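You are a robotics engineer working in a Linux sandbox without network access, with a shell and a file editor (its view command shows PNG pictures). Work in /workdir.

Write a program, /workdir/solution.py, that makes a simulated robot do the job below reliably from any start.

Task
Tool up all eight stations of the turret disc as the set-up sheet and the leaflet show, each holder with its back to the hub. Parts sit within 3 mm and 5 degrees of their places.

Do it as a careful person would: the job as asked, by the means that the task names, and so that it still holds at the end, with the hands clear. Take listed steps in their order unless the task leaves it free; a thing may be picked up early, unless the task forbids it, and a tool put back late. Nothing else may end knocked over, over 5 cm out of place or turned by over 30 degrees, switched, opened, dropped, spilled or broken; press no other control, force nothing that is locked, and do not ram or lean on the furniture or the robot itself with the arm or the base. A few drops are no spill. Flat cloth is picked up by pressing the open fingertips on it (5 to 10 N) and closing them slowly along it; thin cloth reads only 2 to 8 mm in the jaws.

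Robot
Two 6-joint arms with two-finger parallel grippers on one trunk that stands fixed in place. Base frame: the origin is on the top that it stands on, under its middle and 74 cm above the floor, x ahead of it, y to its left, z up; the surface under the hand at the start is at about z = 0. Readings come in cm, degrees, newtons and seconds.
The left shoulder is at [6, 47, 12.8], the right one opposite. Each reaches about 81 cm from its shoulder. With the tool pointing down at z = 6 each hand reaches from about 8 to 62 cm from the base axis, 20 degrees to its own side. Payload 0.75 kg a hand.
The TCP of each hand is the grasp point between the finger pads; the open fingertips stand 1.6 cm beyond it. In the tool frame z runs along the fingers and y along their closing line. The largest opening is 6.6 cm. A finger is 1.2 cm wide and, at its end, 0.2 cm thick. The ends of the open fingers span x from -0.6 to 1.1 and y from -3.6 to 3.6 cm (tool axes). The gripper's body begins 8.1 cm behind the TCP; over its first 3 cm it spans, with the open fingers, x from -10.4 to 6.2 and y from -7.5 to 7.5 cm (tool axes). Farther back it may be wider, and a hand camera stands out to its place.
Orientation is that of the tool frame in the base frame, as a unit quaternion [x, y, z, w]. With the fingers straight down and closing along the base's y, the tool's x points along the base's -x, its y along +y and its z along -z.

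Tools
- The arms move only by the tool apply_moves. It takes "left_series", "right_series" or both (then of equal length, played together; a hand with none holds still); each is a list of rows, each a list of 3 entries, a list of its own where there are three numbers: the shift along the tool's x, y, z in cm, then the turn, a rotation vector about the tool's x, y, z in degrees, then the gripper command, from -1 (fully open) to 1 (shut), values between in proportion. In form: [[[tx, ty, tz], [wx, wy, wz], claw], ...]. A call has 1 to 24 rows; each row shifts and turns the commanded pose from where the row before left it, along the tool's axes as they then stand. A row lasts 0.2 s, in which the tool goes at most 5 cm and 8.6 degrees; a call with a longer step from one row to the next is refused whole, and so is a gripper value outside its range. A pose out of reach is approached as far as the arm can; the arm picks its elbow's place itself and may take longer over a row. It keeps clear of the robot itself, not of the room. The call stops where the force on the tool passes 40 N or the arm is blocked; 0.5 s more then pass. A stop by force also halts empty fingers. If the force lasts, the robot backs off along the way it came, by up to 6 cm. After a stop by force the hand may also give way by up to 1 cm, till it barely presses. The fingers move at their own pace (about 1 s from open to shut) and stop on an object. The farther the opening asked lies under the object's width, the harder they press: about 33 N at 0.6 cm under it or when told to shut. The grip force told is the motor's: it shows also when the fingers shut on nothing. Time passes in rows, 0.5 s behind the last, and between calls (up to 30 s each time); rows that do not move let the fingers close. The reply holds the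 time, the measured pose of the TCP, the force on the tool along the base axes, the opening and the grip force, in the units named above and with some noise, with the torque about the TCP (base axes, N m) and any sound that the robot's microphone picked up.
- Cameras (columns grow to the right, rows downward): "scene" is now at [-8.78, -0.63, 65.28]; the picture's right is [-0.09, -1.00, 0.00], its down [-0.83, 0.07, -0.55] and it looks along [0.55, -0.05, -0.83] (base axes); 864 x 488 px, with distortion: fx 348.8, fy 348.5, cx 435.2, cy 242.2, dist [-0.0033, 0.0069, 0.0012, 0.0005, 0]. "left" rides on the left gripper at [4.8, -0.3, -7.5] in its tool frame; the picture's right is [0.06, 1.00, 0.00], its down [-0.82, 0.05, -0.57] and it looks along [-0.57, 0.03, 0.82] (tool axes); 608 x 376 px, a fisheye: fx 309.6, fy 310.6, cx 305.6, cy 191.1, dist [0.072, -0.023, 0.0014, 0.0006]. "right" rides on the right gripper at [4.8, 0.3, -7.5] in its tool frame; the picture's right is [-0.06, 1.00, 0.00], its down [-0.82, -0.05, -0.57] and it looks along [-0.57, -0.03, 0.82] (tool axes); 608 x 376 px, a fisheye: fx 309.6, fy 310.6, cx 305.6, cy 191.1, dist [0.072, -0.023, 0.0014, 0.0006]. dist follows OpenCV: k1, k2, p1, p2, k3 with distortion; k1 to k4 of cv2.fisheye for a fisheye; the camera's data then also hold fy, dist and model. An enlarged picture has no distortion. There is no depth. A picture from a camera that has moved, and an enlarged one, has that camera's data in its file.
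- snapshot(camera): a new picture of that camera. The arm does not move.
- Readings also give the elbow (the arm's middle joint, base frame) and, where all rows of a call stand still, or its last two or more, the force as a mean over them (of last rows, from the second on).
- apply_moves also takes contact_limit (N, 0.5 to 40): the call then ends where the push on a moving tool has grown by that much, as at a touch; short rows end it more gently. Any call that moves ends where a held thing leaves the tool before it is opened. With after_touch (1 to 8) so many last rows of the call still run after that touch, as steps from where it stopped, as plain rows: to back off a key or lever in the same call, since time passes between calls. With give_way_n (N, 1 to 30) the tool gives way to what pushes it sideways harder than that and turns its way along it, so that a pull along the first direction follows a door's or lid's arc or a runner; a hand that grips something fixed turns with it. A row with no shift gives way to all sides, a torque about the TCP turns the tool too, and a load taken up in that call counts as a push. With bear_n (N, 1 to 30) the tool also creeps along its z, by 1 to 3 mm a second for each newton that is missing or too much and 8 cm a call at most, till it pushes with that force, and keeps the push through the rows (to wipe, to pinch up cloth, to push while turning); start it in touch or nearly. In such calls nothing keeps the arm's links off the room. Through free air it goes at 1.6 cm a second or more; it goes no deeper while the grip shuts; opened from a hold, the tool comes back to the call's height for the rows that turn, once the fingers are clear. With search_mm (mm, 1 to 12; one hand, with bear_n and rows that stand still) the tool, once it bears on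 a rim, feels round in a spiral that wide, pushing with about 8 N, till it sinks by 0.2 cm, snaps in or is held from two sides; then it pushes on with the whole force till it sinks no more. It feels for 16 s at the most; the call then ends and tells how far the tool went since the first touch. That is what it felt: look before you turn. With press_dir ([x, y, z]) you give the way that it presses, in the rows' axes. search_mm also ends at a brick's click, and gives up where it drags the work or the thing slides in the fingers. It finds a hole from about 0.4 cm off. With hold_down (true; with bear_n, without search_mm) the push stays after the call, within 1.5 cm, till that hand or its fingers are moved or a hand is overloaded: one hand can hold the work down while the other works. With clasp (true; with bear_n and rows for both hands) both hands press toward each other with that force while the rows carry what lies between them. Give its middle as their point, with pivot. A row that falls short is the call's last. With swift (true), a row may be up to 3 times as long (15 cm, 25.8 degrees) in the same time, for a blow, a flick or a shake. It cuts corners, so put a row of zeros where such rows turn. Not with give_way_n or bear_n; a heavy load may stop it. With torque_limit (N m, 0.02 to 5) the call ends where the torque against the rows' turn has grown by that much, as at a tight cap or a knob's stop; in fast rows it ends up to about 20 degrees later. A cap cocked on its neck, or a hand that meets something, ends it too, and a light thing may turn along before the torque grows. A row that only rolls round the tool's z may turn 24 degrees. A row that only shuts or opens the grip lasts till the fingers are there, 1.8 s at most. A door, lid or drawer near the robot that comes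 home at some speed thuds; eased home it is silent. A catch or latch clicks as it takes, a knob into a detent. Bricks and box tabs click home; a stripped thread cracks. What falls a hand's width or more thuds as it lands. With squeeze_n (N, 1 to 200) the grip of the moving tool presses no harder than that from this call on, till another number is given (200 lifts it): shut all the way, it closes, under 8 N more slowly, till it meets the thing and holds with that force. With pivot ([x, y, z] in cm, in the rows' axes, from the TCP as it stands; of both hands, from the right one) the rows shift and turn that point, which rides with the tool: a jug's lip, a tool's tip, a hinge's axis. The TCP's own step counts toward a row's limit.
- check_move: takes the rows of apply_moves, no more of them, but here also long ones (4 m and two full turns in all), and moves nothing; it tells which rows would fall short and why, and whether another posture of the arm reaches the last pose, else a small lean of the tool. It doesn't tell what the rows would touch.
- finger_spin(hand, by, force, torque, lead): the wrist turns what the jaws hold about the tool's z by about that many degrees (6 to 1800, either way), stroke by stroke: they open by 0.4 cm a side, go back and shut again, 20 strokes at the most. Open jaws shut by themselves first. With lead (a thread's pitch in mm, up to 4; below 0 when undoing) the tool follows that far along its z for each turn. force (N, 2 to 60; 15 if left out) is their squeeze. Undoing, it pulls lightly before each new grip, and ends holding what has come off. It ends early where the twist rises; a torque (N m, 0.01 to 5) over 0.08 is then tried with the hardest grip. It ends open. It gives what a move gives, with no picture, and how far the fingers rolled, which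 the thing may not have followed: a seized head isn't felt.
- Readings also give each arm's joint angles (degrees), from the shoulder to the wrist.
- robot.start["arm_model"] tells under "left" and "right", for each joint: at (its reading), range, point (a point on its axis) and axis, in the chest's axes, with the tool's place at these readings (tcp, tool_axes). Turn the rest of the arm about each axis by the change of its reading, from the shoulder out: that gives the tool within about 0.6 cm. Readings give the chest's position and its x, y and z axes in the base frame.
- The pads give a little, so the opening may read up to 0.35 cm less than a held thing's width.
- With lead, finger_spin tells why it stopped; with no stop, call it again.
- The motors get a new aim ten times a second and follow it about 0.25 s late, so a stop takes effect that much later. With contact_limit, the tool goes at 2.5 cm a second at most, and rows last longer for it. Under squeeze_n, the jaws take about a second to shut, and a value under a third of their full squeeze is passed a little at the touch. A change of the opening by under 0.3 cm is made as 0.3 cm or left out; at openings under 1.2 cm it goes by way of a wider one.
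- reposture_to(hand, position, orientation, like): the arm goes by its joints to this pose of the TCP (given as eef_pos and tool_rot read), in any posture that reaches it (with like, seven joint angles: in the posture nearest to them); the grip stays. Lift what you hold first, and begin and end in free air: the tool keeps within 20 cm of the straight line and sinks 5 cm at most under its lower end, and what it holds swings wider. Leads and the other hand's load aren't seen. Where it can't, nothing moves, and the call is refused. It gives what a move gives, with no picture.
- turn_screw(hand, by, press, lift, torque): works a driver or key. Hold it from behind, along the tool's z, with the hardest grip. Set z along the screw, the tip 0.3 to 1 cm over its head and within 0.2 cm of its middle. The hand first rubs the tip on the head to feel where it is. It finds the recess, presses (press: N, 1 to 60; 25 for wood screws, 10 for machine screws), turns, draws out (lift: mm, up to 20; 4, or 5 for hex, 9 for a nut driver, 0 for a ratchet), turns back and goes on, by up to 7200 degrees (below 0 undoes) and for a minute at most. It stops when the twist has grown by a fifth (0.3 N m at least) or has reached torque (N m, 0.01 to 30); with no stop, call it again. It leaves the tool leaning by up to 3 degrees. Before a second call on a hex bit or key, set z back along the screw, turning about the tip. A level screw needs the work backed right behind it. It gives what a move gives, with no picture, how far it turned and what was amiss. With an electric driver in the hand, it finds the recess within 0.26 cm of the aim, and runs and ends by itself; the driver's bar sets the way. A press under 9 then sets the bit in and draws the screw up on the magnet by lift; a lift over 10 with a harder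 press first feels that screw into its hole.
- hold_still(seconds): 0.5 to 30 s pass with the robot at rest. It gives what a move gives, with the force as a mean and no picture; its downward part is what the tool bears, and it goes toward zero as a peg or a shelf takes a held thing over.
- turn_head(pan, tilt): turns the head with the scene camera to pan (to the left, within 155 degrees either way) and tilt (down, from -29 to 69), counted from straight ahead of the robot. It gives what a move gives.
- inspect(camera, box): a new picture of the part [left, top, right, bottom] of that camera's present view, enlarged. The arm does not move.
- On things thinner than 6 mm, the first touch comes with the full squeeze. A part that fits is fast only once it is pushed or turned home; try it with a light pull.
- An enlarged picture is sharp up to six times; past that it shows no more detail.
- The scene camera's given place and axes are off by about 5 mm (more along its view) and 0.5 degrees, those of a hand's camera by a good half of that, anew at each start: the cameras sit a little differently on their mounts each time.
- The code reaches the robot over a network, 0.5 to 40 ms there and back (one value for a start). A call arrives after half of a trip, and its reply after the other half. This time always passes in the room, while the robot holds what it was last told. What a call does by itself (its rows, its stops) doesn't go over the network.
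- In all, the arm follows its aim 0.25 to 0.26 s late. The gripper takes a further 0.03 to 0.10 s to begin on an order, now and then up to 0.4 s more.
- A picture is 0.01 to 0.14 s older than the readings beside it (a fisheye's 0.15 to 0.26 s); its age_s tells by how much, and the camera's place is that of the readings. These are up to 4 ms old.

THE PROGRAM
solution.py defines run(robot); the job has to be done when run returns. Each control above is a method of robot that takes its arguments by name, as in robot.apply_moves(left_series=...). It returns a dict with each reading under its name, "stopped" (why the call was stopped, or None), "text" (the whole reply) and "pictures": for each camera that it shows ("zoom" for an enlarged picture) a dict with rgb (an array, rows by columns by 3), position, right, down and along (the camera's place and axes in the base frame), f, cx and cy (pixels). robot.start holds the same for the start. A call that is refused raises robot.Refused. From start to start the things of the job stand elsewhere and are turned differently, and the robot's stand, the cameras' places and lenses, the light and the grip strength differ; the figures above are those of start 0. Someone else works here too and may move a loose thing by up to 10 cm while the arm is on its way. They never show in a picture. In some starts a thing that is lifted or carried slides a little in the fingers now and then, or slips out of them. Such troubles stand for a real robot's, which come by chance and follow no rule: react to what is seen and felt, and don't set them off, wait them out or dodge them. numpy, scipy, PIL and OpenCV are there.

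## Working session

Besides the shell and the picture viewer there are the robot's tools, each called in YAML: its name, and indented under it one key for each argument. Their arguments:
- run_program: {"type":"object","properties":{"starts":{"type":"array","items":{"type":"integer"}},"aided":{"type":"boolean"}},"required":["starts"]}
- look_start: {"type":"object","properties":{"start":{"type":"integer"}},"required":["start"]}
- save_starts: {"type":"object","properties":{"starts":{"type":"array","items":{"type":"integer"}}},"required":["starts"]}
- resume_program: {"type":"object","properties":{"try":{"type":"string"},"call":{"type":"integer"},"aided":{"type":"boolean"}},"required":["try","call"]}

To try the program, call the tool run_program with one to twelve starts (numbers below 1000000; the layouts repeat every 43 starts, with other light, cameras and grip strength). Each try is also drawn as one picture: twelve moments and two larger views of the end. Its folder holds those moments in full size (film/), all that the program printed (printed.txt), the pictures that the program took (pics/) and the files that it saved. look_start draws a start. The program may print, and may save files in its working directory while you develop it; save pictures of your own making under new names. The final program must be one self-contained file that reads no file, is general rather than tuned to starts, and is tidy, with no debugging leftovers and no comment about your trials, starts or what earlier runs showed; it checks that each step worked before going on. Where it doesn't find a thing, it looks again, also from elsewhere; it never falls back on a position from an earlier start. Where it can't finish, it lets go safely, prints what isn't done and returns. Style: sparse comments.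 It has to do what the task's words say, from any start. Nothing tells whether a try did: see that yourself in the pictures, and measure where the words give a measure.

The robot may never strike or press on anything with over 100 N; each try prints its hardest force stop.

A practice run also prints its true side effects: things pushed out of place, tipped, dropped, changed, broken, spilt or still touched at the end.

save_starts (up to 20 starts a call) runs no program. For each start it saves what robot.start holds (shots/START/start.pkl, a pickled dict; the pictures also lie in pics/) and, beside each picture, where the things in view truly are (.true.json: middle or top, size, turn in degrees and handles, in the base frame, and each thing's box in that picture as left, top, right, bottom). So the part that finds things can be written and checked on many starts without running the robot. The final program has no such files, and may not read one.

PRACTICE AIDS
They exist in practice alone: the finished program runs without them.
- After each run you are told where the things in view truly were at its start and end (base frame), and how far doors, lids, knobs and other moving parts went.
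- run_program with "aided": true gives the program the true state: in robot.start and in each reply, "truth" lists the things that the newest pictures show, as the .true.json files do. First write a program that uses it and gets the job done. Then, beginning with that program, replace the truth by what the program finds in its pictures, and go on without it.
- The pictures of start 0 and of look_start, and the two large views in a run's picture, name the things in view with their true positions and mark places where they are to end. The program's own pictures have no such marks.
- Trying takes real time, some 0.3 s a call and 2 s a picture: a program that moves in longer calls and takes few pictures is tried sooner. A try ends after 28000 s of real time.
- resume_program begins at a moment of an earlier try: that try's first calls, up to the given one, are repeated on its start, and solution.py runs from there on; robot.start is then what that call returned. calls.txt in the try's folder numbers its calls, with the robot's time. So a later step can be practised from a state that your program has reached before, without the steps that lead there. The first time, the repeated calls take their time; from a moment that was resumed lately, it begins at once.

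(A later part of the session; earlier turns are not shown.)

```bash
cd /workdir && cat src/a_geometry.py src/b_models.py
```

```text
"""Tools up the turret disc. Lengths are in cm and angles in radians, unless a name says degrees."""
import collections
import contextlib
import functools
import itertools

import cv2
import numpy as np
from scipy.optimize import least_squares
from scipy.spatial import ConvexHull, cKDTree
from scipy.spatial.transform import Rotation

rad, deg, norm = np.radians, np.degrees, np.linalg.norm
X, Y, Z = np.eye(3)


class Trouble(Exception):
    """A step did not go as planned."""


SETBACKS = (Trouble, ValueError, ArithmeticError, cv2.error)  # the last three: a fit or a picture that fails


# ---------------------------------------------------------------- poses

def pose(R=np.eye(3), p=(0, 0, 0)):
    R, p = np.asarray(R), np.asarray(p, float)
    T = np.zeros(np.broadcast_shapes(R.shape[:-2], p.shape[:-1]) + (4, 4))
    T[..., :3, :3], T[..., :3, 3], T[..., 3, 3] = R, p, 1
    return T


def shift(p):
    return pose(p=p)


def inv(T):
    R = T[..., :3, :3].swapaxes(-1, -2)
    return pose(R, -(R @ T[..., :3, 3:])[..., 0])


def move(T, P):
    P = np.asarray(P, float)
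    if P.ndim == 1:
        return T[..., :3, :3] @ P + T[..., :3, 3]
    return P @ T[..., :3, :3].swapaxes(-1, -2) + T[..., None, :3, 3]


def turn(axis, angle):
    angle = np.asarray(angle, float)
    i, j = (axis + 1) % 3, (axis + 2) % 3
    R = np.zeros(angle.shape + (3, 3))
    R[..., axis, axis] = 1
    R[..., i, i] = R[..., j, j] = np.cos(angle)
    R[..., j, i] = np.sin(angle)
    R[..., i, j] = -R[..., j, i]
    return R


rx, ry, rz = (functools.partial(turn, axis) for axis in range(3))


def twist(d):
    d = np.asarray(d, float)
    return pose(Rotation.from_rotvec(d[..., 3:]).as_matrix(), d[..., :3])


def untwist(T):
    return np.concatenate([T[..., :3, 3], Rotation.from_matrix(T[..., :3, :3]).as_rotvec()], -1)


def turned(T, point, axis, degrees):
    return [shift(point) @ twist([0, 0, 0, *rad(angle) * axis]) @ shift(-point) @ T for angle in degrees]


def flat(x, y, yaw):
    return pose(rz(yaw), [x, y, 0])


def yaw_of(T):
    return np.arctan2(T[1, 0], T[0, 0])


def unit(v):
    return v / (norm(v, axis=-1, keepdims=True) + 1e-12)


# ---------------------------------------------------------------- shapes

FAR = 3.0  # clearances are not told apart beyond this


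def polygon(radius, sides, z):
    a = (np.arange(sides) + 0.5) * 2 * np.pi / sides
    return np.c_[radius * np.cos(a), radius * np.sin(a), np.full(sides, z)]


def rectangle(x0, x1, y0, y1, z):
    return np.array([[x0, y0, z], [x1, y0, z], [x1, y1, z], [x0, y1, z]], float)


def along(a, b, step):
    n = max(2, round(norm(b - a) / step))
    return a + np.outer((np.arange(n) + 0.5) / n, b - a)


class Shape:
    """Convex solids, for clearance and occlusion, and the edges that a camera sees of them."""

    def __init__(self, step=0.25, skin_step=0.7):
        self.step, self.skin_step = step, skin_step
        self.hulls, self.cones, self.bores, self.marks = [], [], [], []
        self.skin = np.zeros((0, 3))

    def line(self, a, b):
        P = along(a, b, self.step)
        self.marks.append(np.c_[P, np.tile(unit(b - a), (len(P), 1)), P])

    def loop(self, P):
        for a, b in zip(P, np.roll(P, 1, 0)):
            self.line(a, b)

    def ring(self, centre, radius, axis=2, sunk=0.0):
        n = max(8, round(2 * np.pi * radius / self.step))
        a = 2 * np.pi * (np.arange(n)[:, None] + 0.5) / n
        u, v, w = np.roll(np.eye(3), -axis - 1, 0)
        P = centre + radius * (np.cos(a) * u + np.sin(a) * v)
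        self.marks.append(np.c_[P - sunk * w, np.cos(a) * v - np.sin(a) * u, P])

    def loft(self, *sections, edges=True):
        corners, ways = np.vstack(sections), np.vstack([np.eye(3), -np.eye(3)])
        planes = np.vstack([ConvexHull(corners).equations, np.c_[ways, -(corners @ ways.T).max(0)]])
        self.hulls.append(planes[np.unique(planes.round(4), axis=0, return_index=True)[1]])
        ends = [(a, b) for P in (sections[0], sections[-1]) for a, b in zip(P, np.roll(P, 1, 0))]
        sides = [(a, b) for P, Q in zip(sections, sections[1:]) for a, b in zip(P, Q)]
        long = [along(a, b, self.skin_step) for a, b in ends + sides if norm(b - a) > 1.2 * self.skin_step]
        self.skin = np.vstack([self.skin, *sections, *long])
        for a, b in (ends + sides) * edges:
            self.line(a, b)

    def box(self, x0, x1, y0, y1, z0, z1, edges=True):
        self.loft(rectangle(x0, x1, y0, y1, z0), rectangle(x0, x1, y0, y1, z1), edges=edges)

    def cone(self, r0, r1, z0, z1):
        self.loft(polygon(r0, 12, z0), polygon(r1, 12, z1), edges=False)
        self.cones.append((r0, r1, z0, z1))

    def drum(self, radius, z0, z1):
        self.cone(radius, radius, z0, z1)
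        self.ring(z0 * Z, radius)
        self.ring(z1 * Z, radius)

    def bore(self, centre, radius, depth):
        self.ring(centre, radius, sunk=0.1)
        self.ring(centre, radius, sunk=depth)
        self.bores.append((centre, radius, self.marks.pop()))

    def done(self):
        most = max(map(len, self.hulls))
        planes = np.stack([h[np.arange(most) % len(h)] for h in self.hulls], 1).astype(np.float32)
        self.normals, self.offsets = planes[..., :3], planes[..., 3:]
        low, high = self.skin.min(0), self.skin.max(0)
        self.mid, self.half = (low + high) / 2, (high - low) / 2
        self.radius = norm(self.skin - self.mid, axis=1).max()
        self.marks = np.vstack(self.marks) if self.marks else np.zeros((0, 9))
        return self

    def edges(self, eye):
        """Rows of: a point, its edge's direction, and the point to test for being hidden."""
        rows = [self.marks]
        for r0, r1, z0, z1 in self.cones:
            share = (r0 + (r1 - r0) * (eye[2] - z0) / (z1 - z0)) / max(np.hypot(*eye[:2]), 1e-6)
            for side in (-1, 1) * int(abs(share) < 1):
                out = rz(np.arctan2(eye[1], eye[0]) + side * np.arccos(share))[:, 0]
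                P = along(r0 * out + z0 * Z, r1 * out + z1 * Z, self.step)
                rows.append(np.c_[P, np.tile(unit(P[1] - P[0]), (len(P), 1)), P])
        for centre, radius, floor in self.bores:
            if eye[2] > centre[2]:
                through = eye + (floor[:, :3] - eye) * (eye[2] - centre[2]) / (eye[2] - floor[:, 2:3])
                rows.append(np.c_[floor[:, :6], through][norm(through - centre, axis=1) < radius - 0.08])
        return np.vstack(rows)

    def _over_planes(self, V):
        return (self.normals.reshape(-1, 3) @ V.T.astype(np.float32)).reshape(*self.normals.shape[:2], len(V))

    def distance(self, P, far=FAR):
        near = (np.abs(P - self.mid) < self.half + far).all(-1)
        d = np.full(near.shape, far, float)
        if near.any():
            d[near] = np.minimum((self._over_planes(P[near]) + self.offsets).max(0).min(0), far)
        return d

    def hides(self, eye, P, grow=-0.02):
        start = self._over_planes(eye[None]) + self.offsets - grow
        rate = self._over_planes(P - eye)
        t = -start / np.where(np.abs(rate) < 1e-9, 1e-9, rate)
        enter = np.where(rate <= -1e-9, t, 0).max(0).clip(0)
        leave = np.where(rate > -1e-9, t, 1).min(0).clip(None, 1)
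        return (enter < leave).any(0)


def clearance(a, poses, b, T):
    """How far shape a, at each of the poses, stays from shape b at T."""
    A = inv(T) @ poses
    gap = np.full(len(A), FAR)
    near = norm(np.maximum(np.abs(move(A, a.mid) - b.mid) - b.half, 0), axis=1) < a.radius + FAR
    for i in np.array_split(np.flatnonzero(near), near.sum() // 200 + 1) if near.any() else []:
        gap[i] = np.minimum(b.distance(move(A[i], a.skin)).min(1), a.distance(move(inv(A[i]), b.skin)).min(1))
    return gap


def apart(shape, A, B):
    """How far the shape's points move at the most between the two poses."""
    return norm(move(A, shape.skin) - move(B, shape.skin), axis=1).max()


class Thing:
    def __init__(self, shape, T):
        self.shape, self.T = shape, T

    def distance(self, P, far=FAR):
        return self.shape.distance(move(inv(self.T), P), far)


def block(*bounds):
    s = Shape(skin_step=3)
    s.box(*bounds, edges=False)
    return s.done()


# ---------------------------------------------------------------- the work place

DISC_TOP, HUB_TOP, RACK_TOP, STATION_RADIUS = 7.0, 7.86, 3.59, 9.41
TRIANGLE = np.array([[-1.58, 0, HUB_TOP + 0.02], [0.78, 1.18, HUB_TOP + 0.02], [0.78, -1.18, HUB_TOP + 0.02]])
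HOLDER_HOLES = [(x, y, 0.95) for x in (-7, 0, 7) for y in (-4, 5.5)]
TOOL_HOLES = [(-3.5, 9, 0.97), (-3.5, 3, 0.97), (3.5, 9, 1.17), (3.5, 3, 1.17)]
DRILL_HOLES = [(-3.5, -3, 0.75), (3.5, -3, 0.75), (3.5, -9, 1.15)]


def station(number):
    """A part's frame at that station, in the disc's frame, whose -x points to station 1."""
    R = rz(np.pi + (number - 1) * np.pi / 4)
    return pose(R, R[:, 0] * STATION_RADIUS + DISC_TOP * Z)


def disc_shape():
    s = Shape(0.6, 1.0)
    for apothem, z0, z1 in ((12.78, 2.95, DISC_TOP), (7.465, DISC_TOP, HUB_TOP)):
        s.loft(*(polygon(apothem / np.cos(np.pi / 8), 8, z) for z in (z0, z1)))
    s.box(-9.93, 9.93, -9.93, 9.93, 0, 1.0)
    s.box(-3, 3, -12.7, 12.7, 0, 2.95, edges=False)
    s.step = 0.4
    for k in range(8):
        s.ring(station(k)[:3, 3], 0.96)
        s.ring(station(k)[:3, 0] * 2.6 + 7.93 * Z, 0.45)
    return s.done()


def rack_shape(half_x, half_y, holes):
    s = Shape(0.6, 1.0)
    s.box(-half_x, half_x, -half_y, half_y, 0, RACK_TOP)
    s.step = 0.3
    for x, y, radius in holes:
        s.ring(np.array([x, y, RACK_TOP]), radius)
    return s.done()


def stand_shape():
    s = Shape(1.0, 2.0)
    foot, ridge = rectangle(-9.65, 9.65, -21, 21, 0), rectangle(-0.1, 0.1, -21, 21, 26.5)
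    s.loft(foot, ridge, edges=False)
    s.loop(np.array([foot[0], foot[3], ridge[3], ridge[0]]))
    return s.done()


def post_shape(*tiers):
    s = Shape(skin_step=2.5)
    for radius, z0, z1 in tiers:
        s.loft(polygon(radius, 8, z0), polygon(radius, 8, z1), edges=False)
    return s.done()


def add_fingers(s, gap, recess=0.0):
    sections = [(1.6, -0.58, 0.58, 0.22), (-1, -1.4, 1.4, 1.3), (-3.2, -2.1, 2.2, 2.2), (-5.3, -2.7, 3, 2.6),
                (-8.1, -2.3, 2.3, 2.9)]
    for side in (1, -1):
        s.loft(*(rectangle(x0, x1, side * (gap / 2 + recess * max(0, -z - 1)), side * (gap / 2 + t), z)
                 for z, x0, x1, t in sections), edges=False)
    return s


@functools.lru_cache(None)
def fingers_shape(gap):
    """The fingers as they hide things: behind the pads their inner faces draw back."""
    return add_fingers(Shape(skin_step=3), gap, 0.2).done()


@functools.lru_cache(None)
def _gripper_shape(gap):
    s = add_fingers(Shape(skin_step=0.9), gap)
    s.skin_step = 1.6
    for bounds in ((-3.6, 3.6, -7.9, 7.9, -11.6, -7.8), (2.5, 6.6, -1.6, 1.6, -9.9, -6.9),
                   (-11.4, -2, -2.9, 2.9, -15.4, -9.1), (-3.7, 3.7, -3.7, 3.7, -22, -11.3)):
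        s.box(*bounds, edges=False)
    return s.done()


def gripper_shape(gap):
    return _gripper_shape(round(gap * 5) / 5)


DISC = disc_shape()
HOLDER_RACK = rack_shape(10.5, 9.5, HOLDER_HOLES)
TOOL_RACK = rack_shape(6.5, 12, TOOL_HOLES)
STAND = stand_shape()
HEAD_POST = post_shape((6, 0, 3), (3.5, 3, 60))
ARM_BASE = post_shape((11.3, 0, 2), (7.2, 2, 16))
WALL = block(-40, 90, -10, 10, 0, 80)
LINK = block(-1, 31, -3.5, 3.5, -3.5, 3.5)


# ---------------------------------------------------------------- the parts
# A part's frame lies on its axis where it sits on its seat, with z up and x to its front.

def black_holder_shape():
    s = Shape()
    s.box(-1.78, 2.58, -1.78, 1.78, 0.02, 2.98)
    s.box(2.58, 5.22, -0.585, 0.585, 1.13, 2.32)
    s.loft(*(np.array([[4.45, 0, z], [5.05, 0.49, z], [5.83, 0, z], [5.05, -0.49, z]]) for z in (2.32, 2.66)))
    s.drum(0.8, -2.86, 0)
    for x in (-0.435, 1.374):
        s.ring(np.array([x, 0, 3.16]), 0.43)
    return s.done()


BORE_X, BORE_Z, BORE_DEPTH = 0.3, 3.6, 3.1
SET_SCREWS = np.array([[2.73, 0, 1.34], [2.73, 0, 2.63]])


def silver_holder_shape():
    s = Shape()
    s.box(-1.79, 2.59, -1.79, 1.79, 0.01, BORE_Z)
    s.drum(0.8, -2.86, 0)
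    s.ring(np.array([BORE_X, 0, BORE_Z]), 1.15)
    s.bore(np.array([BORE_X, 0, BORE_Z]), 1.03, BORE_DEPTH)
    for centre in SET_SCREWS:
        s.ring(centre, 0.35, axis=0)
    return s.done()


def stopper_shape():
    s = Shape()
    s.drum(1.5, 0.05, 1.65)
    s.ring(1.8 * Z, 1.3)
    s.drum(0.8, -2.86, 0.05)
    return s.done()


SLEEVE_TOP = 1.2


def sleeve_shape():
    s = Shape(0.2)
    s.drum(1.35, 0.02, SLEEVE_TOP)
    s.drum(0.99, -2.5, 0.02)
    s.ring(SLEEVE_TOP * Z, 0.74)
    s.ring(SLEEVE_TOP * Z, 0.626, sunk=0.13)
    return s.done()


def drill_shape(radius, depth, shank, flutes, length):
    """shank, flutes and length tell how far from the tail each of them ends."""
    s = Shape(0.12)
    s.cone(radius, radius, -depth, shank - depth)
    s.cone(0.95 * radius, 0.95 * radius, shank - depth, flutes - depth)
    s.cone(0.95 * radius, 0.02, flutes - depth, length - depth)
    for height, share in ((0.05, 0.98), (shank, 1), (flutes, 0.95)):
        s.ring((height - depth) * Z, share * radius)
    s.step = 0.3
    return s.done()


TABLE, BLUE, STEEL, RED, BRASS = range(5)
UPRIGHT, OVERTURNED, ON_SIDES = np.eye(3), rx(np.pi), [rx(np.pi / 2), rx(-np.pi / 2)]
Pinch = collections.namedtuple("Pinch", "centre axis width backs cost")
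Grasps = collections.namedtuple("Grasps", "grips widths costs")
WIDE, MEDIUM, NARROW = 1.7, 1.2, 0.9  # by how much the jaws open beyond the part
APPROACH, LIFT = 4.5, 4.6


class Kind:
    """A kind of part.

    rests: the ways in which it can lie on a level top. mouth: where it takes the next part.
    pinches: where the fingers may close on it, with the TCP short of that centre by one of the backs.
    """

    def __init__(self, name, shape, hue, weight, rests, pinches, is_round=True, is_drill=False, mouth=None):
        self.name, self.shape, self.hue, self.weight = name, shape, hue, weight
        self.pinches, self.mouth = pinches, mouth
        self.is_round, self.is_drill, self.depth = is_round, is_drill, -shape.skin[:, 2].min()
        self.shank = min(shape.cones, key=lambda cone: cone[2])[0]
        self.balance = shape.mid if is_round else np.array([0.5, 0, 1.3])
        self.least_score = 0.3 if is_drill else 0.38
        self.spins = pose(rz(rad(np.arange(0, 360, 15 if is_round else 360))))
        self.lookalikes = [pose()]
        self.rests = [self.set_down(rz(rad(yaw)) @ R) for R in rests
                      for yaw in range(0, 360, 360 if is_round and abs(R[2, 2]) > 0.99 else 10)]

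    def set_down(self, R):
        """The pose in that attitude with the middle over the origin and the lowest point level with it."""
        return pose(R, -np.array([*(R @ self.shape.mid)[:2], (self.shape.skin @ R[2]).min()]))

    def is_by_shank(self, width):
        return not self.is_round and 1.3 < width < 1.9

    def stroke(self, grips):
        """How far behind each grip the hand is clear of the part."""
        P = move(inv(grips), self.shape.skin)
        return np.maximum(APPROACH, 2.3 - np.where(np.abs(P[..., 0]) < 1.5, P[..., 2], 0).min(-1))

    def backed(self, grips):
        """The step back from each grip by its stroke."""
        return shift(-self.stroke(grips)[..., None] * Z)

    def grasps(self):
        """The tool's poses in the part's frame."""
        found = []
        for centre, axis, width, backs, cost in self.pinches:
            first = -Z if abs(axis[2]) < 0.5 else X
            angles = rad(np.arange(0, 181 if self.is_round else 360, 15))
            for back, y in itertools.product(backs, (axis, -axis)):
                z = np.outer(np.cos(angles), first) + np.outer(np.sin(angles), np.cross(axis, first))
                grips = pose(np.stack([np.cross(y, z), 0 * z + y, z], -1), centre - back * z)
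                for spare, room in ((0.3, 0.03), (NARROW, 0.22), (WIDE, 0.22)):
                    grips = grips[clearance(gripper_shape(width + spare), grips, self.shape, pose()) > room]
                found += [(grip, width, cost + 0.8 * (back - backs[0])) for grip in grips]
        return Grasps(*map(np.array, zip(*found)))


def drill(name, radius, depth, shank, flutes, length, hue, weight):
    heights = np.arange(depth + 1.9 if radius < 1 else 5.8, flutes - 0.3, 1.1)
    pinches = [Pinch((h - depth) * Z, X, 2 * radius, (0.3, 1.15), 0.15 * (h - 6)) for h in heights]
    pinches += [Pinch((h - depth) * Z, X, 2 * radius, (0.3, 1.15), 0.5) for h in (1.3, 3.5)]
    shape = drill_shape(radius, depth, shank, flutes, length)
    return Kind(name, shape, hue, weight, [UPRIGHT, ry(np.pi / 2)], pinches, is_drill=True)


SHANK = [Pinch(-1.75 * Z, rz(rad(a))[:, 0], 1.6, (0.4, 0.9), 4) for a in (0, 20, 45, 70, 90, 110, 135, 160)]
BLACK = Kind("black holder", black_holder_shape(), STEEL, 4.3,
             [UPRIGHT, OVERTURNED, *ON_SIDES, ry(rad(42)), ry(-np.pi / 2)],
             [Pinch((0.3, 0, 1.55), Y, 3.56, (0.5, 1.3, 2.1), 0), Pinch((2, 0, 1.55), Z, 3.05, (0.5, 1.2), 0.5),
              Pinch((-1.45, 0, 1.55), Z, 3.05, (0.8, 1.4), 1.5), Pinch((0.4, 0, 1.55), Z, 3.05, (2.75,), 2),
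              Pinch((3.8, 0, 1.72), Y, 1.17, (0.4, 0.9), 1.2), Pinch((3.7, 0, 1.72), Z, 1.19, (0.7, 1.1), 1.5),
              Pinch((0.4, 0, 1.2), X, 4.36, (2.5,), 2), Pinch((0.4, 0, 0.2), X, 4.36, (0.8, 1.5), 2), *SHANK],
             is_round=False)
SILVER = Kind("silver holder", silver_holder_shape(), STEEL, 4.0,
              [UPRIGHT, OVERTURNED, *ON_SIDES, ry(np.pi / 2), ry(-np.pi / 2)],
              [Pinch((0.3, 0, 1.7), Y, 3.58, (0.5, 1.3, 2.1), 0), Pinch((0.45, 0, 2), X, 4.48, (0.6, 1.2, 2), 0.6),
               Pinch((2, 0, 1.8), Z, 3.6, (0.5, 1.2), 0.5), *SHANK],
              is_round=False, mouth=shift([BORE_X, 0, BORE_Z]))
BLACK.lookalikes += [pose(OVERTURNED, 3.1 * Z)]
SILVER.lookalikes += [flat(0.8, 0, np.pi), pose(OVERTURNED, BORE_Z * Z)]
STOPPER = Kind("red stopper", stopper_shape(), RED, 0.5, [UPRIGHT, OVERTURNED, ry(rad(86))],
               [Pinch(1.05 * Z, X, 3.0, (0.45, 0.75, 1.1), 0), Pinch(-1.75 * Z, X, 1.6, (0.4, 0.9), 0.8)])
SLEEVE = Kind("brass sleeve", sleeve_shape(), BRASS, 0.9, [UPRIGHT, OVERTURNED, ry(rad(84))],
              [Pinch(0.75 * Z, X, 2.7, (0.6, 0.95, 1.2), 0), Pinch(-1.5 * Z, X, 1.98, (0.4, 0.9), 0.5)],
              mouth=shift(SLEEVE_TOP * Z))
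GOLD_DRILL = drill("gold drill", 0.6, 4.2, 4.85, 7.35, 7.8, BRASS, 0.7)
REAMER = drill("reamer", 0.6, 4.2, 6.55, 11.42, 11.5, STEEL, 1.0)
BLACK_DRILL = drill("black drill", 1.0, 3.0, 4.0, 9.85, 10.5, STEEL, 2.4)

# The set-up sheet's stations, in the order of the leaflet's steps.
STEPS = [(BLACK, (1, 4, 6)), (SILVER, (2, 5, 8)), (STOPPER, (3, 7)), (SLEEVE, (2, 8)),
         (GOLD_DRILL, (2,)), (REAMER, (8,)), (BLACK_DRILL, (5,))]


class Part(Thing):
    """T is None while its place is unknown; arm is set while it is held, and station once it is seated."""

    def __init__(self, kind, T=None):
        super().__init__(kind.shape, T)
        self.kind, self.arm, self.station, self.stowed = kind, None, None, False
        self.last_seen, self.losses = np.zeros(3), 0

    def lose(self):
        """Forgets its place. Lost again and again without having been in a hand, it may never have been there."""
        self.losses += 1
        self.last_seen, self.T = self.centre * (self.losses % 2), None

    @property
    def centre(self):
        return move(self.T, self.shape.mid)
```

```bash
cd /workdir && cat src/c_arm.py src/d_vision.py
```

```text
# ---------------------------------------------------------------- the arms

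UPPER_ARM, FOREARM, HAND = np.array([5.955, 0, 30.0]), 30.0, 19.97
MAX_GAP = 6.6
TABLE_GIVE = 0.2  # the fingertips may come this much nearer to the table than to other things
TOOL_IN_WRIST = ry(np.pi / 2)


def chain(q):
    """The elbow, the wrist, the forearm's axes and the tool's pose, from the shoulder."""
    upper = rz(q[..., 0]) @ ry(q[..., 1])
    elbow = upper @ UPPER_ARM
    fore = upper @ ry(q[..., 2] - np.pi / 2)
    wrist = elbow + FOREARM * fore[..., 0]
    R = fore @ rx(q[..., 3]) @ ry(q[..., 4]) @ rx(q[..., 5]) @ TOOL_IN_WRIST
    return elbow, wrist, fore, pose(R, wrist + HAND * R[..., 2])


def joints_for(T, longest=np.inf):
    """The inverse of chain, with the elbow up and the wrist bent; NaN where out of reach."""
    w = T[..., :3, 3] - HAND * T[..., :3, 2]
    waist, r, z = np.arctan2(w[..., 1], w[..., 0]), np.hypot(w[..., 0], w[..., 1]), w[..., 2]
    upper, d = norm(UPPER_ARM), np.minimum(np.hypot(r, z), longest)
    with np.errstate(invalid="ignore"):
        rise = np.arctan2(z, r) + np.arccos((upper ** 2 + d ** 2 - FOREARM ** 2) / (2 * upper * d))
    shoulder = np.arctan2(UPPER_ARM[2], UPPER_ARM[0]) - rise
    pitch = -np.arctan2(z - upper * np.sin(rise), r - upper * np.cos(rise))
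    M = (rz(waist) @ ry(pitch)).swapaxes(-1, -2) @ T[..., :3, :3] @ TOOL_IN_WRIST.T
    return np.stack([waist, shoulder, pitch - shoulder + np.pi / 2, np.arctan2(M[..., 1, 0], -M[..., 2, 0]),
                     np.arccos(M[..., 0, 0].clip(-1, 1)), np.arctan2(M[..., 0, 1], M[..., 0, 2])], -1)


def gravity(q, at_elbow=9.4, at_wrist=3.9, at_hand=8.8, reach=9):
    """The torque on each joint, in N m, of these weights in N: by default, roughly the arm's own."""
    elbow, wrist, fore, T = chain(q)
    upper = (at_elbow + at_wrist + at_hand) * elbow
    hand = at_hand * reach * T[..., :3, 2]
    lower = (at_wrist + at_hand) * (wrist - elbow) + hand
    moments = np.stack([0 * hand, upper + lower, lower, hand, hand, 0 * hand], -2)
    axes = np.stack([fore[..., 1]] * 3 + [fore[..., 0]] + [(fore @ rx(q[..., 3]))[..., 1]] * 2, -2)
    return (moments[..., 0] * axes[..., 1] - moments[..., 1] * axes[..., 0]) / 100


def camera_pose(picture):
    R = np.column_stack([picture["right"], picture["down"], picture["along"]])
    return pose(Rotation.from_matrix(R).as_matrix(), picture["position"])


def segment_distance(P, a, b):
    d, P = (b - a)[:, None], P - a[:, None]
    t = ((P * d).sum(-1) / (d * d).sum(-1)).clip(0, 1)
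    return norm(P - t[..., None] * d, axis=-1).min(1)


class Lag:
    """Learns how far each joint stays behind its command: by sag, by friction against its last way, by a burden."""

    def __init__(self):
        self.weights = rad([[0, 0, 0.17, 0, 0], [0, -0.15, 0.33, 0.055, -0.24], [0, -0.12, 0.33, 0.03, -0.22],
                            [0, -0.35, 0.17, 0, -1.05], [0, -0.2, 0.2, 0, -0.8], [0, 0, 0.14, 0, 0]])
        self.cov = np.tile(np.diag(rad([0.3, 0.08, 0.1, 0.03, 0.04]) ** 2), (6, 1, 1))
        self.rest, self.rest_at = np.zeros(6), np.zeros(6)

    @staticmethod
    def terms(q, way, burden):
        own = gravity(q)
        return np.stack([np.ones_like(own), own, way, way * np.abs(own), gravity(q, 0, 0, burden, HAND)], -1)

    def local(self, q):
        """What the model left unexplained at the last stop; it holds only nearby."""
        return self.rest * np.exp(-np.abs(q - self.rest_at).sum(-1, keepdims=True) / 0.4)

    def __call__(self, q, way, burden):
        return (self.terms(q, way, burden) * self.weights).sum(-1) + self.local(q)

    def learn(self, q, way, burden, lag, travel):
        expected = self(q, way, burden)
        self.cov[:, 0, 0] += rad(0.02) ** 2 + rad(0.1) ** 2 * min(travel, 1)
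        for j, terms in enumerate(self.terms(q, way, burden)):
            miss = lag[j] - terms @ self.weights[j]
            spread = self.cov[j] @ terms
            total = terms @ spread + rad(0.12) ** 2 + miss ** 2 / 9
            self.weights[j] += spread * miss / total
            self.cov[j] -= np.outer(spread, spread) / total
        modelled = self(q, way, burden) - self.local(q)
        self.rest, self.rest_at = (0.2 * expected + 0.8 * lag - modelled).clip(-rad(0.5), rad(0.5)), q


class Arm:
    # The error model: joint offsets, joint flex under load, the base's shift, the camera's shift and turn.
    ERROR_SPREAD = np.r_[rad([5] * 6), rad([0.01, 0.3, 0.5, 1, 1, 0.01]), [0.7] * 3, [0.35] * 3, rad([0.4] * 3)]

    def __init__(self, robot, name):
        self.robot, self.name, self.side = robot, name, 1 if name == "left" else -1
        self.shoulder = robot.start["chest position"] + np.array(robot.start["arm_model"][name]["point"][1])
        self.limits = rad([[-76.7, 62] if self.side > 0 else [-62, 76.7], [-80, 66], [24, 163],
                           [-165, 165], [14, 118], [-168, 168]])
        self.error, self.lag, self.way = np.zeros(21), Lag(), np.zeros(6)
        self.load, self.grip, self.width, self.in_doubt = None, None, None, False
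        self.claw, self.failed = -1.0, []
        self.read(robot.start)
        self.aim = self.nominal(self.q)
        self.lens = {key: value for key, value in robot.start["pictures"][name].items() if key != "rgb"}
        self.size = np.array(robot.start["pictures"][name]["rgb"].shape[1::-1])
        self.mount = inv(self.aim) @ camera_pose(self.lens)

    def read(self, reply):
        R = Rotation.from_quat(reply[self.name + "_tool_rot"]).as_matrix()
        self.q = joints_for(pose(R, reply[self.name + "_eef_pos"] - self.shoulder), norm(UPPER_ARM) + FOREARM - 1e-6)
        self.gap, self.angles = reply[self.name + "_finger_gap"], list(reply[self.name + "_joint angles"])
        dbg.force(self, reply)

    def nominal(self, q):
        return shift(self.shoulder) @ chain(q)[3]

    def tool(self, q=None, error=None):
        """Where the tool truly is at these joint readings."""
        q, e = self.q if q is None else q, self.error if error is None else error
        return shift(e[12:15]) @ self.nominal(q + e[:6] + e[6:12] * gravity(q))

    def camera(self, q=None, error=None):
        return self.tool(q, error) @ twist((self.error if error is None else error)[15:]) @ self.mount

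    def solve(self, T, slack=0.0):
        """The joint readings that truly put the tool at T; NaN where it can't get there."""
        q = joints_for(shift(-self.shoulder - self.error[12:15]) @ T) - self.error[:6]
        q = q - self.error[6:12] * gravity(q)
        q = (q + np.pi) % (2 * np.pi) - np.pi
        within = q.clip(*self.limits.T)
        return np.where((np.abs(q - within) <= slack).all(-1, keepdims=True), within, np.nan)

    def bodies(self, q=None, gap=None):
        """The gripper and the two links, as things."""
        q = self.q if q is None else q
        elbow, _, fore, _ = chain(q)
        upper = np.column_stack([unit(elbow), fore[:, 1], np.cross(unit(elbow), fore[:, 1])])
        return [Thing(gripper_shape(self.gap if gap is None else gap), self.tool(q)),
                Thing(LINK, pose(upper, self.shoulder)), Thing(LINK, pose(fore, self.shoulder + elbow))]

    def clearance(self, q, things, gap, load=None):
        """The room left at each posture: to the things, the table and the arm itself. load: (shape, its grip)."""
        T, hand = self.tool(q), gripper_shape(gap)
        elbow, wrist, _, nominal = chain(q)
        room = np.full(len(q), FAR)
        for shape, poses in [(hand, T)] + ([(load[0], T @ inv(load[1]))] if load else []):
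            room = np.minimum(room, (poses[:, 2, :3] @ shape.skin.T).min(1) + poses[:, 2, 3] + TABLE_GIVE)
            for thing in things:
                room = np.minimum(room, clearance(shape, poses, thing.shape, thing.T))
        t = np.linspace(0, 1, 7)[:, None]
        links = self.shoulder + np.concatenate([(elbow[:, None] * t)[:, 4:], (elbow + 0)[:, None] * (1 - t)
                                                + wrist[:, None] * t], 1)
        for thing in things:
            if move(thing.T, thing.shape.mid)[2] + thing.shape.radius > 12:
                room = np.minimum(room, thing.distance(links, FAR + 4).min(1) - 4)
        P = move(nominal, hand.skin[hand.skin[:, 2] > -15.5][::2])
        own = np.min([np.maximum(np.hypot(P[..., 0], P[..., 1]) - 10.7, P[..., 2] + 5.3).min(1),
                      segment_distance(P, 0 * elbow, elbow) - 6,
                      segment_distance(P, elbow, wrist + 0.15 * (elbow - wrist)) - 3], 0)
        return np.where(own > 0, room, np.minimum(room, own))

    def rows(self, aims):
        steps = untwist(inv(np.concatenate([self.aim[None], aims[:-1]])) @ aims)
        return [[d[:3].tolist(), deg(d[3:]).tolist(), self.claw] for d in steps]

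    def allowed(self, path):
        """Asks the robot whether it can follow this path."""
        path = self.paced([self.q, *path], 3.5)
        path = path[np.linspace(0, len(path) - 1, min(24, len(path))).astype(int)]
        try:
            reply = self.robot.check_move(**{self.name + "_series": self.rows(self.nominal(path))})
        except self.robot.Refused:
            return True
        dbg.when("fall short" in reply["text"], "   check_move:", reply["text"][:150])
        return "fall short" not in reply["text"]

    def paced(self, path, speed):
        """One posture a row along the path, at up to that many cm a row, easing in and out."""
        path = np.array(path)
        dense = np.vstack([path[:1]] + [np.linspace(a, b, int(np.abs(b - a).max() / 0.03) + 2)[1:]
                                        for a, b in zip(path, path[1:])])
        T = self.nominal(dense)
        d = untwist(inv(T[:-1]) @ T[1:])
        done = np.r_[0, np.cumsum(np.maximum(norm(d[:, :3], axis=1) / speed, norm(d[:, 3:], axis=1) / rad(7)) + 1e-9)]
        count = int(done[-1] + min(done[-1], 2.3)) + 1
        ease = np.minimum(np.minimum(np.arange(count), np.arange(count)[::-1]) * 0.35 + 0.25, 1)
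        at = np.cumsum(ease) / ease.sum() * done[-1]
        return np.stack([np.interp(at, done, joint) for joint in dense.T], 1)

    def send(self, aims):
        for first in range(0, len(aims), 24):
            batch = aims[first:first + 24]
            try:
                reply = self.robot.apply_moves(**{self.name + "_series": self.rows(batch)})
            except self.robot.Refused as refusal:
                raise Trouble(f"a move of the {self.name} arm was refused: {refusal}") from refusal
            self.read(reply)
            self.aim = batch[-1]
            short = [key for key in reply if "out of reach" in key]
            if reply["stopped"] or short:
                dbg("   STOP", self.name, deg(self.q).round(1), reply["text"][:900])
                self.aim, self.way = self.nominal(self.q), np.zeros(6)
                raise Trouble(f"the {self.name} arm stopped: {reply['stopped'] or reply[short[0]]}")

    def follow(self, path, speed=3.5, free=True, lift=0.0):
        """Goes through these postures, commanding beyond each by the lag that is to be expected.

        free: nothing is touched on the way. lift: the tool is to pull up with so many newtons besides.
        """
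        start, path = self.q, self.paced([self.q, *path], speed)
        ways, turned = [], start
        for q in path:
            moved = np.abs(q - turned) > rad([0.04, 0.04, 0.04, 0.1, 0.1, 0.15])
            self.way, turned = np.where(moved, np.sign(q - turned), self.way), np.where(moved, q, turned)
            ways.append(self.way)
        burden = lift + (self.load.kind.weight if self.load else 0)
        commands = path + self.lag(path, np.array(ways), burden)
        aims = [self.aim]
        for T in self.nominal(commands):
            d = untwist(inv(aims[-1]) @ T)
            parts = int(max(norm(d[:3]) / 4.9, norm(d[3:]) / rad(8.5))) + 1
            aims += [aims[-1] @ twist(d * k / parts) for k in range(1, parts + 1)]
        self.send(np.array(aims[1:] + aims[-1:]))
        dbg.data("follow", self.name, start, path[-1], commands[-1], self.way, self.q, self.force, free, burden, dbg.n)
        if free:
            self.lag.learn(self.q, self.way, burden, commands[-1] - self.q, np.abs(self.q - start).sum())

    def line(self, *poses, speed=1.0, free=True, lift=0.0):
        """Moves the tool straight from each of the poses to the next."""
        dense = []
        for A, B in zip((self.tool(), *poses), poses):
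            d = untwist(inv(A) @ B)
            dense += list(A @ twist(np.linspace(0, 1, int(norm(d[:3])) + 2)[1:, None] * d))
        q = self.solve(np.array(dense), slack=rad(0.8))
        if np.isnan(q[-1, 0]) or np.abs(q[-1] - self.q).max() > 1.5:
            dbg("   no line", self.name, deg(self.q).round(1), deg(joints_for(shift(-self.shoulder) @ B)).round(1), d)
            raise Trouble(f"the {self.name} arm can't go on in a straight line")
        self.follow(q[~np.isnan(q[:, 0])], speed, free, lift)

    def glide(self, T, away, steps, point=np.zeros(3)):
        """Nears T in short steps, each of which corrects the last. Returns by how much the point misses its place."""
        for step in steps:
            self.line(shift(step * away) @ T)
            miss = move(self.tool(), point) - move(T, point) - step * away
            dbg("   glide", step, miss, deg(untwist(self.tool() @ inv(T))[3:]))
            if step < steps[0] and norm(miss) > (1.0 if self.load else 0.5):
                raise Trouble(f"something is in the way of the {self.name} hand")
        return miss

    def slide(self, T, way, mouth):
        """Slides the load up or down its hole to T; where it sticks, with a push and a wobble. Returns the way left."""
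        tip = move(inv(self.grip), -self.load.kind.depth * Z)
        push, left = 0, (T - self.tool())[:3, 3] @ way
        for _ in range(16):
            inside = mouth[2] - move(self.tool(), tip)[2] > 0.4
            if left < 0.1 or push > (16 if inside and left > 0.4 else 8):
                break
            poses = [shift(-max(left - (0.3 if push else 0.7), 0) * way) @ T]
            if push and inside and left > 0.4:
                weak = unit(T[:3, 1] * [1, 1, 0])
                poses = (turned(poses[0], mouth, weak, (1 + push / 4, -1 - push / 4))
                         + turned(poses[0], mouth, np.cross(weak, Z), (push / 8, -push / 8)) + poses)
            self.line(*poses, speed=0.35 if push else 1.0, free=False, lift=push * way[2])
            left, before = (T - self.tool())[:3, 3] @ way, left
            dbg("   slide", push, len(poses), (self.tool() - T)[:3, 3], deg(untwist(self.tool() @ inv(T))[3:]), self.force[:3])
            push = push + 4 if before - left < 0.2 else push if before - left < 0.5 else max(push - 4, 0)
        return left

    def relax(self):
        self.way = np.zeros(6)
        self.follow([self.q], free=False)

    def jaws(self, gap):
        self.claw = float(np.clip(1 - 2 * gap / MAX_GAP, -1, 1))
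        self.send(self.aim[None])

    def sync(self):
        """Commands the present pose outright, so that the rows count from a known pose. A straight elbow is bent."""
        self.way, bend = np.zeros(6), max(rad(27) - self.q[2], 0)
        T = self.nominal(self.q + self.lag(self.q, self.way, 0) + bend * np.array([0, -0.5, 1, 0, -0.5, 0]))
        like = (self.angles + deg(bend) * np.array([0, -0.5, 0, 1, 0, -0.5, 0])).tolist()
        try:
            self.read(self.robot.reposture_to(hand=self.name, position=T[:3, 3].tolist(), like=like,
                                              orientation=Rotation.from_matrix(T[:3, :3]).as_quat().tolist()))
        except self.robot.Refused:
            dbg("   sync refused")
            return
        self.aim = T

    def look(self, target, radius):
        """An enlarged picture of the ball of that radius round the target."""
        p = move(inv(self.camera()), target)
        angle, k = np.arctan2(np.hypot(*p[:2]), p[2]), self.lens["dist"]
        bent = angle * (1 + sum(k[i] * angle ** (2 * i + 2) for i in range(4)))
        centre = self.lens["f"] * bent * unit(p[:2]) + [self.lens["cx"], self.lens["cy"]]
        centre = centre.clip(20, self.size - 20)
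        half = np.minimum(self.lens["f"] * np.arctan(radius / norm(p)), np.minimum(centre, self.size - centre))
        box = np.r_[centre - half, centre + half].astype(int).tolist()
        try:
            return View(self.robot.inspect(camera=self.name, box=box)["pictures"]["zoom"], self, norm(p))
        except self.robot.Refused as refusal:
            raise Trouble(f"a picture of the {self.name} camera was refused: {refusal}") from refusal


# ---------------------------------------------------------------- pictures

class View:
    """A hand camera's undistorted picture, with the place it was taken from."""

    def __init__(self, picture, arm, distance):
        self.rgb, self.f, self.centre = picture["rgb"], picture["f"], np.array([picture["cx"], picture["cy"]])
        self.size = np.array(self.rgb.shape[1::-1])
        self.arm, self.q, self.gap, self.others = arm, arm.q, arm.gap, []
        self.grain = max(1, self.f / distance / 15)  # tolerances in pixels grow by this in close views
        self.place()
        dbg.view(self, picture)

    def place(self):
        self.T = self.arm.camera(self.q)
        self.own = self.arm.bodies(self.q, self.gap)
        self.own[0] = Thing(fingers_shape(round(self.gap * 10) / 10), self.own[0].T)

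    def log(self):
        return cv2.GaussianBlur(4000 * np.log(self.rgb + np.float32(25)), (0, 0), 0.8).astype(np.uint16)

    def edge_maps(self):
        """For eight directions, at a smaller size: how surely an edge across that direction lies nearby."""
        k = 0.5 / self.grain
        small = cv2.resize(self.log.astype(np.float32) / 100, None, fx=k, fy=k, interpolation=cv2.INTER_AREA)
        gx, gy = cv2.Sobel(small, -1, 1, 0) / 8, cv2.Sobel(small, -1, 0, 1) / 8
        xx, xy, yy = (gx * gx).mean(2), (gx * gy).mean(2), (gy * gy).mean(2)
        size, angle = np.sqrt(xx + yy), np.arctan2(2 * xy, xx - yy)
        strength = size ** 2 / (size ** 2 + 1.5 ** 2)
        maps = [strength * np.cos(angle - k * np.pi / 4).clip(0) ** 2 for k in range(8)]
        return np.array([255 * cv2.GaussianBlur(cv2.dilate(m, np.ones((3, 3))), (0, 0), 1) for m in maps], np.uint8)

    def tones(self):
        """Each pixel's redness, blueness and brightness."""
        r, g, b = np.log(cv2.GaussianBlur(self.rgb.astype(np.float32), (0, 0), 1) + 6).transpose(2, 0, 1)
        return np.dstack([r - g, b - g, (r + g + b) / 3])

    def hues(self):
        red, blue, light = (self.tones() - self.arm.table_tone).transpose(2, 0, 1)
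        cool = blue - red / 2
        tests = {RED: (red > 0.3) & (red > -1.2 * blue), BRASS: blue < -0.22,
                 BLUE: (cool > 0.35) & (light > -1), STEEL: (cool > 0.06) | (light < -1.5)}
        return np.select(list(tests.values()), list(tests), TABLE).astype(np.uint8)

    def pixels(self, P):
        return P[..., :2] / np.maximum(P[..., 2:], 0.5) * self.f + self.centre

    def project(self, P):
        return self.pixels(move(inv(self.T), P))

    def visible(self, P, things=()):
        u, eye = self.project(P), self.T[:3, 3]
        seen = ((u > 3) & (u < self.size - 4)).all(1)
        if not seen.any():
            return seen
        mid = P[seen].mean(0)
        ray, spread = mid - eye, norm(P[seen] - mid, axis=1).max()
        for thing, grow in [(t, 0.2) for t in self.own + self.others] + [(t, -0.02) for t in things]:
            c = move(thing.T, thing.shape.mid) - eye
            if norm(c - np.clip(c @ ray / (ray @ ray), 0, 1) * ray) < thing.shape.radius + spread + 0.3:
                back = inv(thing.T)
                seen[seen] = ~thing.shape.hides(move(back, eye), move(back, P[seen]), grow)
        return seen

    def edges(self, shape, T, things=()):
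        """The shape's visible edge points, their pixels and their normals in the picture."""
        eye = move(inv(T), self.T[:3, 3])
        rows = shape.edges(eye)
        rows = rows[~shape.hides(eye, rows[:, 6:])]
        rows = rows[self.visible(move(T, rows[:, :3]), things)]
        u = self.project(move(T, rows[:, :3]))
        t = unit(self.project(move(T, rows[:, :3] + 0.01 * rows[:, 3:6])) - u)
        n = np.c_[-t[:, 1], t[:, 0]]
        if len(u) > 1:
            # Two edges that nearly coincide would both claim the same line in the picture: the nearer one stays.
            away = norm(rows[:, :3] - eye, axis=1)
            spacing = self.f * shape.step / away.mean()
            i, j = cKDTree(u).query_pairs(0.6 * spacing + 3, output_type="ndarray").T
            double = ((np.abs((t[i] * t[j]).sum(1)) > 0.95) & (np.abs(((u[i] - u[j]) * n[i]).sum(1)) < 2 + self.grain)
                      & (norm(rows[i, :3] - rows[j, :3], axis=1) > 2.5 * shape.step))
            single = np.ones(len(u), bool)
            single[np.where(away[i] > away[j], i, j)[double]] = False
            rows, u, n = rows[single], u[single], n[single]
        return rows[:, :3], u, n

    def sample(self, image, P):
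        u = self.project(P).round().astype(int).clip(0, self.size - 1)
        return image[u[..., 1], u[..., 0]]

    def scan(self, shape, T, offsets, things=(), most=160):
        """The summed edge evidence for the shape at T and each offset, and the number of points behind it."""
        P, _, n = self.edges(shape, T, things)
        count = len(P)
        if count < 8:
            return np.zeros(len(offsets)), 0
        keep = np.linspace(0, count - 1, min(count, most)).astype(int)
        maps, back = self.edge_maps, inv(self.T)
        layer = np.round(np.arctan2(n[keep, 1], n[keep, 0]) * 8 / np.pi).astype(int) % 8
        P = move(back @ T, P[keep]).T.astype(np.float32)[:, None]
        x, y, z = P + (back[:3, :3] @ offsets.T).astype(np.float32)[..., None]
        f, cx, cy = np.float32(np.r_[self.f, self.centre + 0.5] * 0.5 / self.grain)
        scale = f / np.maximum(z, 0.5)
        col = (x * scale + cx).astype(np.int32).clip(0, maps.shape[2] - 1)
        row = (y * scale + cy).astype(np.int32).clip(0, maps.shape[1] - 1)
        return maps[layer, row, col].mean(1) * count / 255, count

    def probe(self, u, n, reach):
        """The offset of the likeliest edge along each normal, and its weight."""
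        steps = np.arange(-reach - 2, reach + 3)
        t = np.c_[n[:, 1], -n[:, 0]]
        profile = 0
        for k in (-1.5, 0, 1.5):
            at = ((u + k * t)[:, None] + n[:, None] * steps[:, None]).astype(np.float32)
            profile = profile + cv2.remap(self.log, at, None, cv2.INTER_LINEAR, borderMode=cv2.BORDER_REPLICATE) / 300
        slope = norm(profile[:, 2:] - profile[:, :-2], axis=2) / 2
        a, b, c = slope[:, :-2], slope[:, 1:-1], slope[:, 2:]
        weight = np.where((b > a) & (b >= c) & (b > 1), b / (b + 3), 0)
        best = np.arange(len(u)), (weight * np.exp(-0.5 * (steps[2:-2] / (0.6 * reach)) ** 2)).argmax(1)
        between = 0.5 * (a - c)[best] / np.minimum((a - 2 * b + c)[best], -1e-6)
        return steps[2:-2][best[1]] + between * (weight[best] > 0), weight[best]


class Fit:
    """A shape's pose refined on the edges in the views.

    It starts from T, which is trusted to within the spread: three shifts and three turns in the frame.
    """

    def __init__(self, views, shape, T, spread, things=(), frame=None, reaches=(12, 8, 5, 3)):
        frame = shift(move(T, shape.mid)) if frame is None else frame
        base, prior, d = inv(frame) @ T, np.diag(1 / np.square(spread)), np.zeros(6)
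        self.T, self.score, self.count, self.worth, self.information = T, 0.0, 0, 0.0, 0 * prior
        for reach in reaches:
            found = []
            for view in views:
                P, u, n = view.edges(shape, frame @ twist(d) @ base, things)
                if len(P) >= 8:
                    slack = view.grain ** 0.6
                    offset, weight = view.probe(u, n, round(reach * slack))
                    found.append((view, move(base, P), n / slack, ((u * n).sum(1) + offset) / slack, weight))
            if not found:
                return
            for step in range(3):
                scale, terms, D = max(0.7, reach / (2.5 + step)), [], twist(d)
                for view, P, n, goal, weight in found:
                    A, P = inv(view.T) @ frame, P @ D[:3, :3].T
                    C = move(A, P + d[:3])
                    slope = np.c_[n, -(n * C[:, :2]).sum(1) / C[:, 2]] / C[:, 2:] * view.f @ A[:3, :3]
                    terms.append(np.c_[slope, np.cross(P, slope), goal - (view.pixels(C) * n).sum(1), weight])
                terms = np.vstack(terms)
                J, miss, weight = terms[:, :6], terms[:, 6], terms[:, 7]
                w = 0.25 * weight / (1 + (miss / scale) ** 2) ** 2 / max(1, scale) ** 2
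                self.information = J.T @ (J * w[:, None])
                d = d + np.linalg.solve(self.information + prior, J.T @ (w * miss) - prior @ d)
        self.T, self.count = frame @ twist(d) @ base, len(miss)
        self.score = float((weight * np.exp(-0.5 * (miss / 1.2) ** 2)).mean())
        self.worth = self.count * shape.step * (self.score - 0.2)


def grid(span_x, span_y, step):
    x, y = (step * np.arange(-round(span / step), round(span / step) + 1) for span in (span_x, span_y))
    return np.array([[a, b, 0] for a in x for b in y])


def search(views, shape, poses, offsets, things=(), chance=0.3):
    """Each pose at its best offset, the best first, with its evidence beyond what chance would give."""
    found = []
    for T in poses:
        total = np.zeros(len(offsets))
        for view in views:
            evidence, count = view.scan(shape, T, offsets, things)
            total += evidence - chance * count
        found.append((total.max() * shape.step, shift(offsets[total.argmax()]) @ T))
    return sorted(found, key=lambda item: -item[0])


def refit(view, shape, T, guesses, offsets, spread, things, frame=None):
    """The best fit from T, the guesses and the offsets; the farther from T, the better it has to be."""
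    def merit(fit):
        return fit.worth * (1 - 0.2 * min(1, apart(shape, fit.T, T) / 0.45) ** 2)

    fits = [Fit([view], shape, T, np.divide(spread, 5), things, frame, (7, 5, 3))]
    fits += [Fit([view], shape, start, spread, things, frame)
             for _, start in [(0, T)] + search([view], shape, guesses, offsets, things)[:5]]
    return max(fits, key=merit)
```

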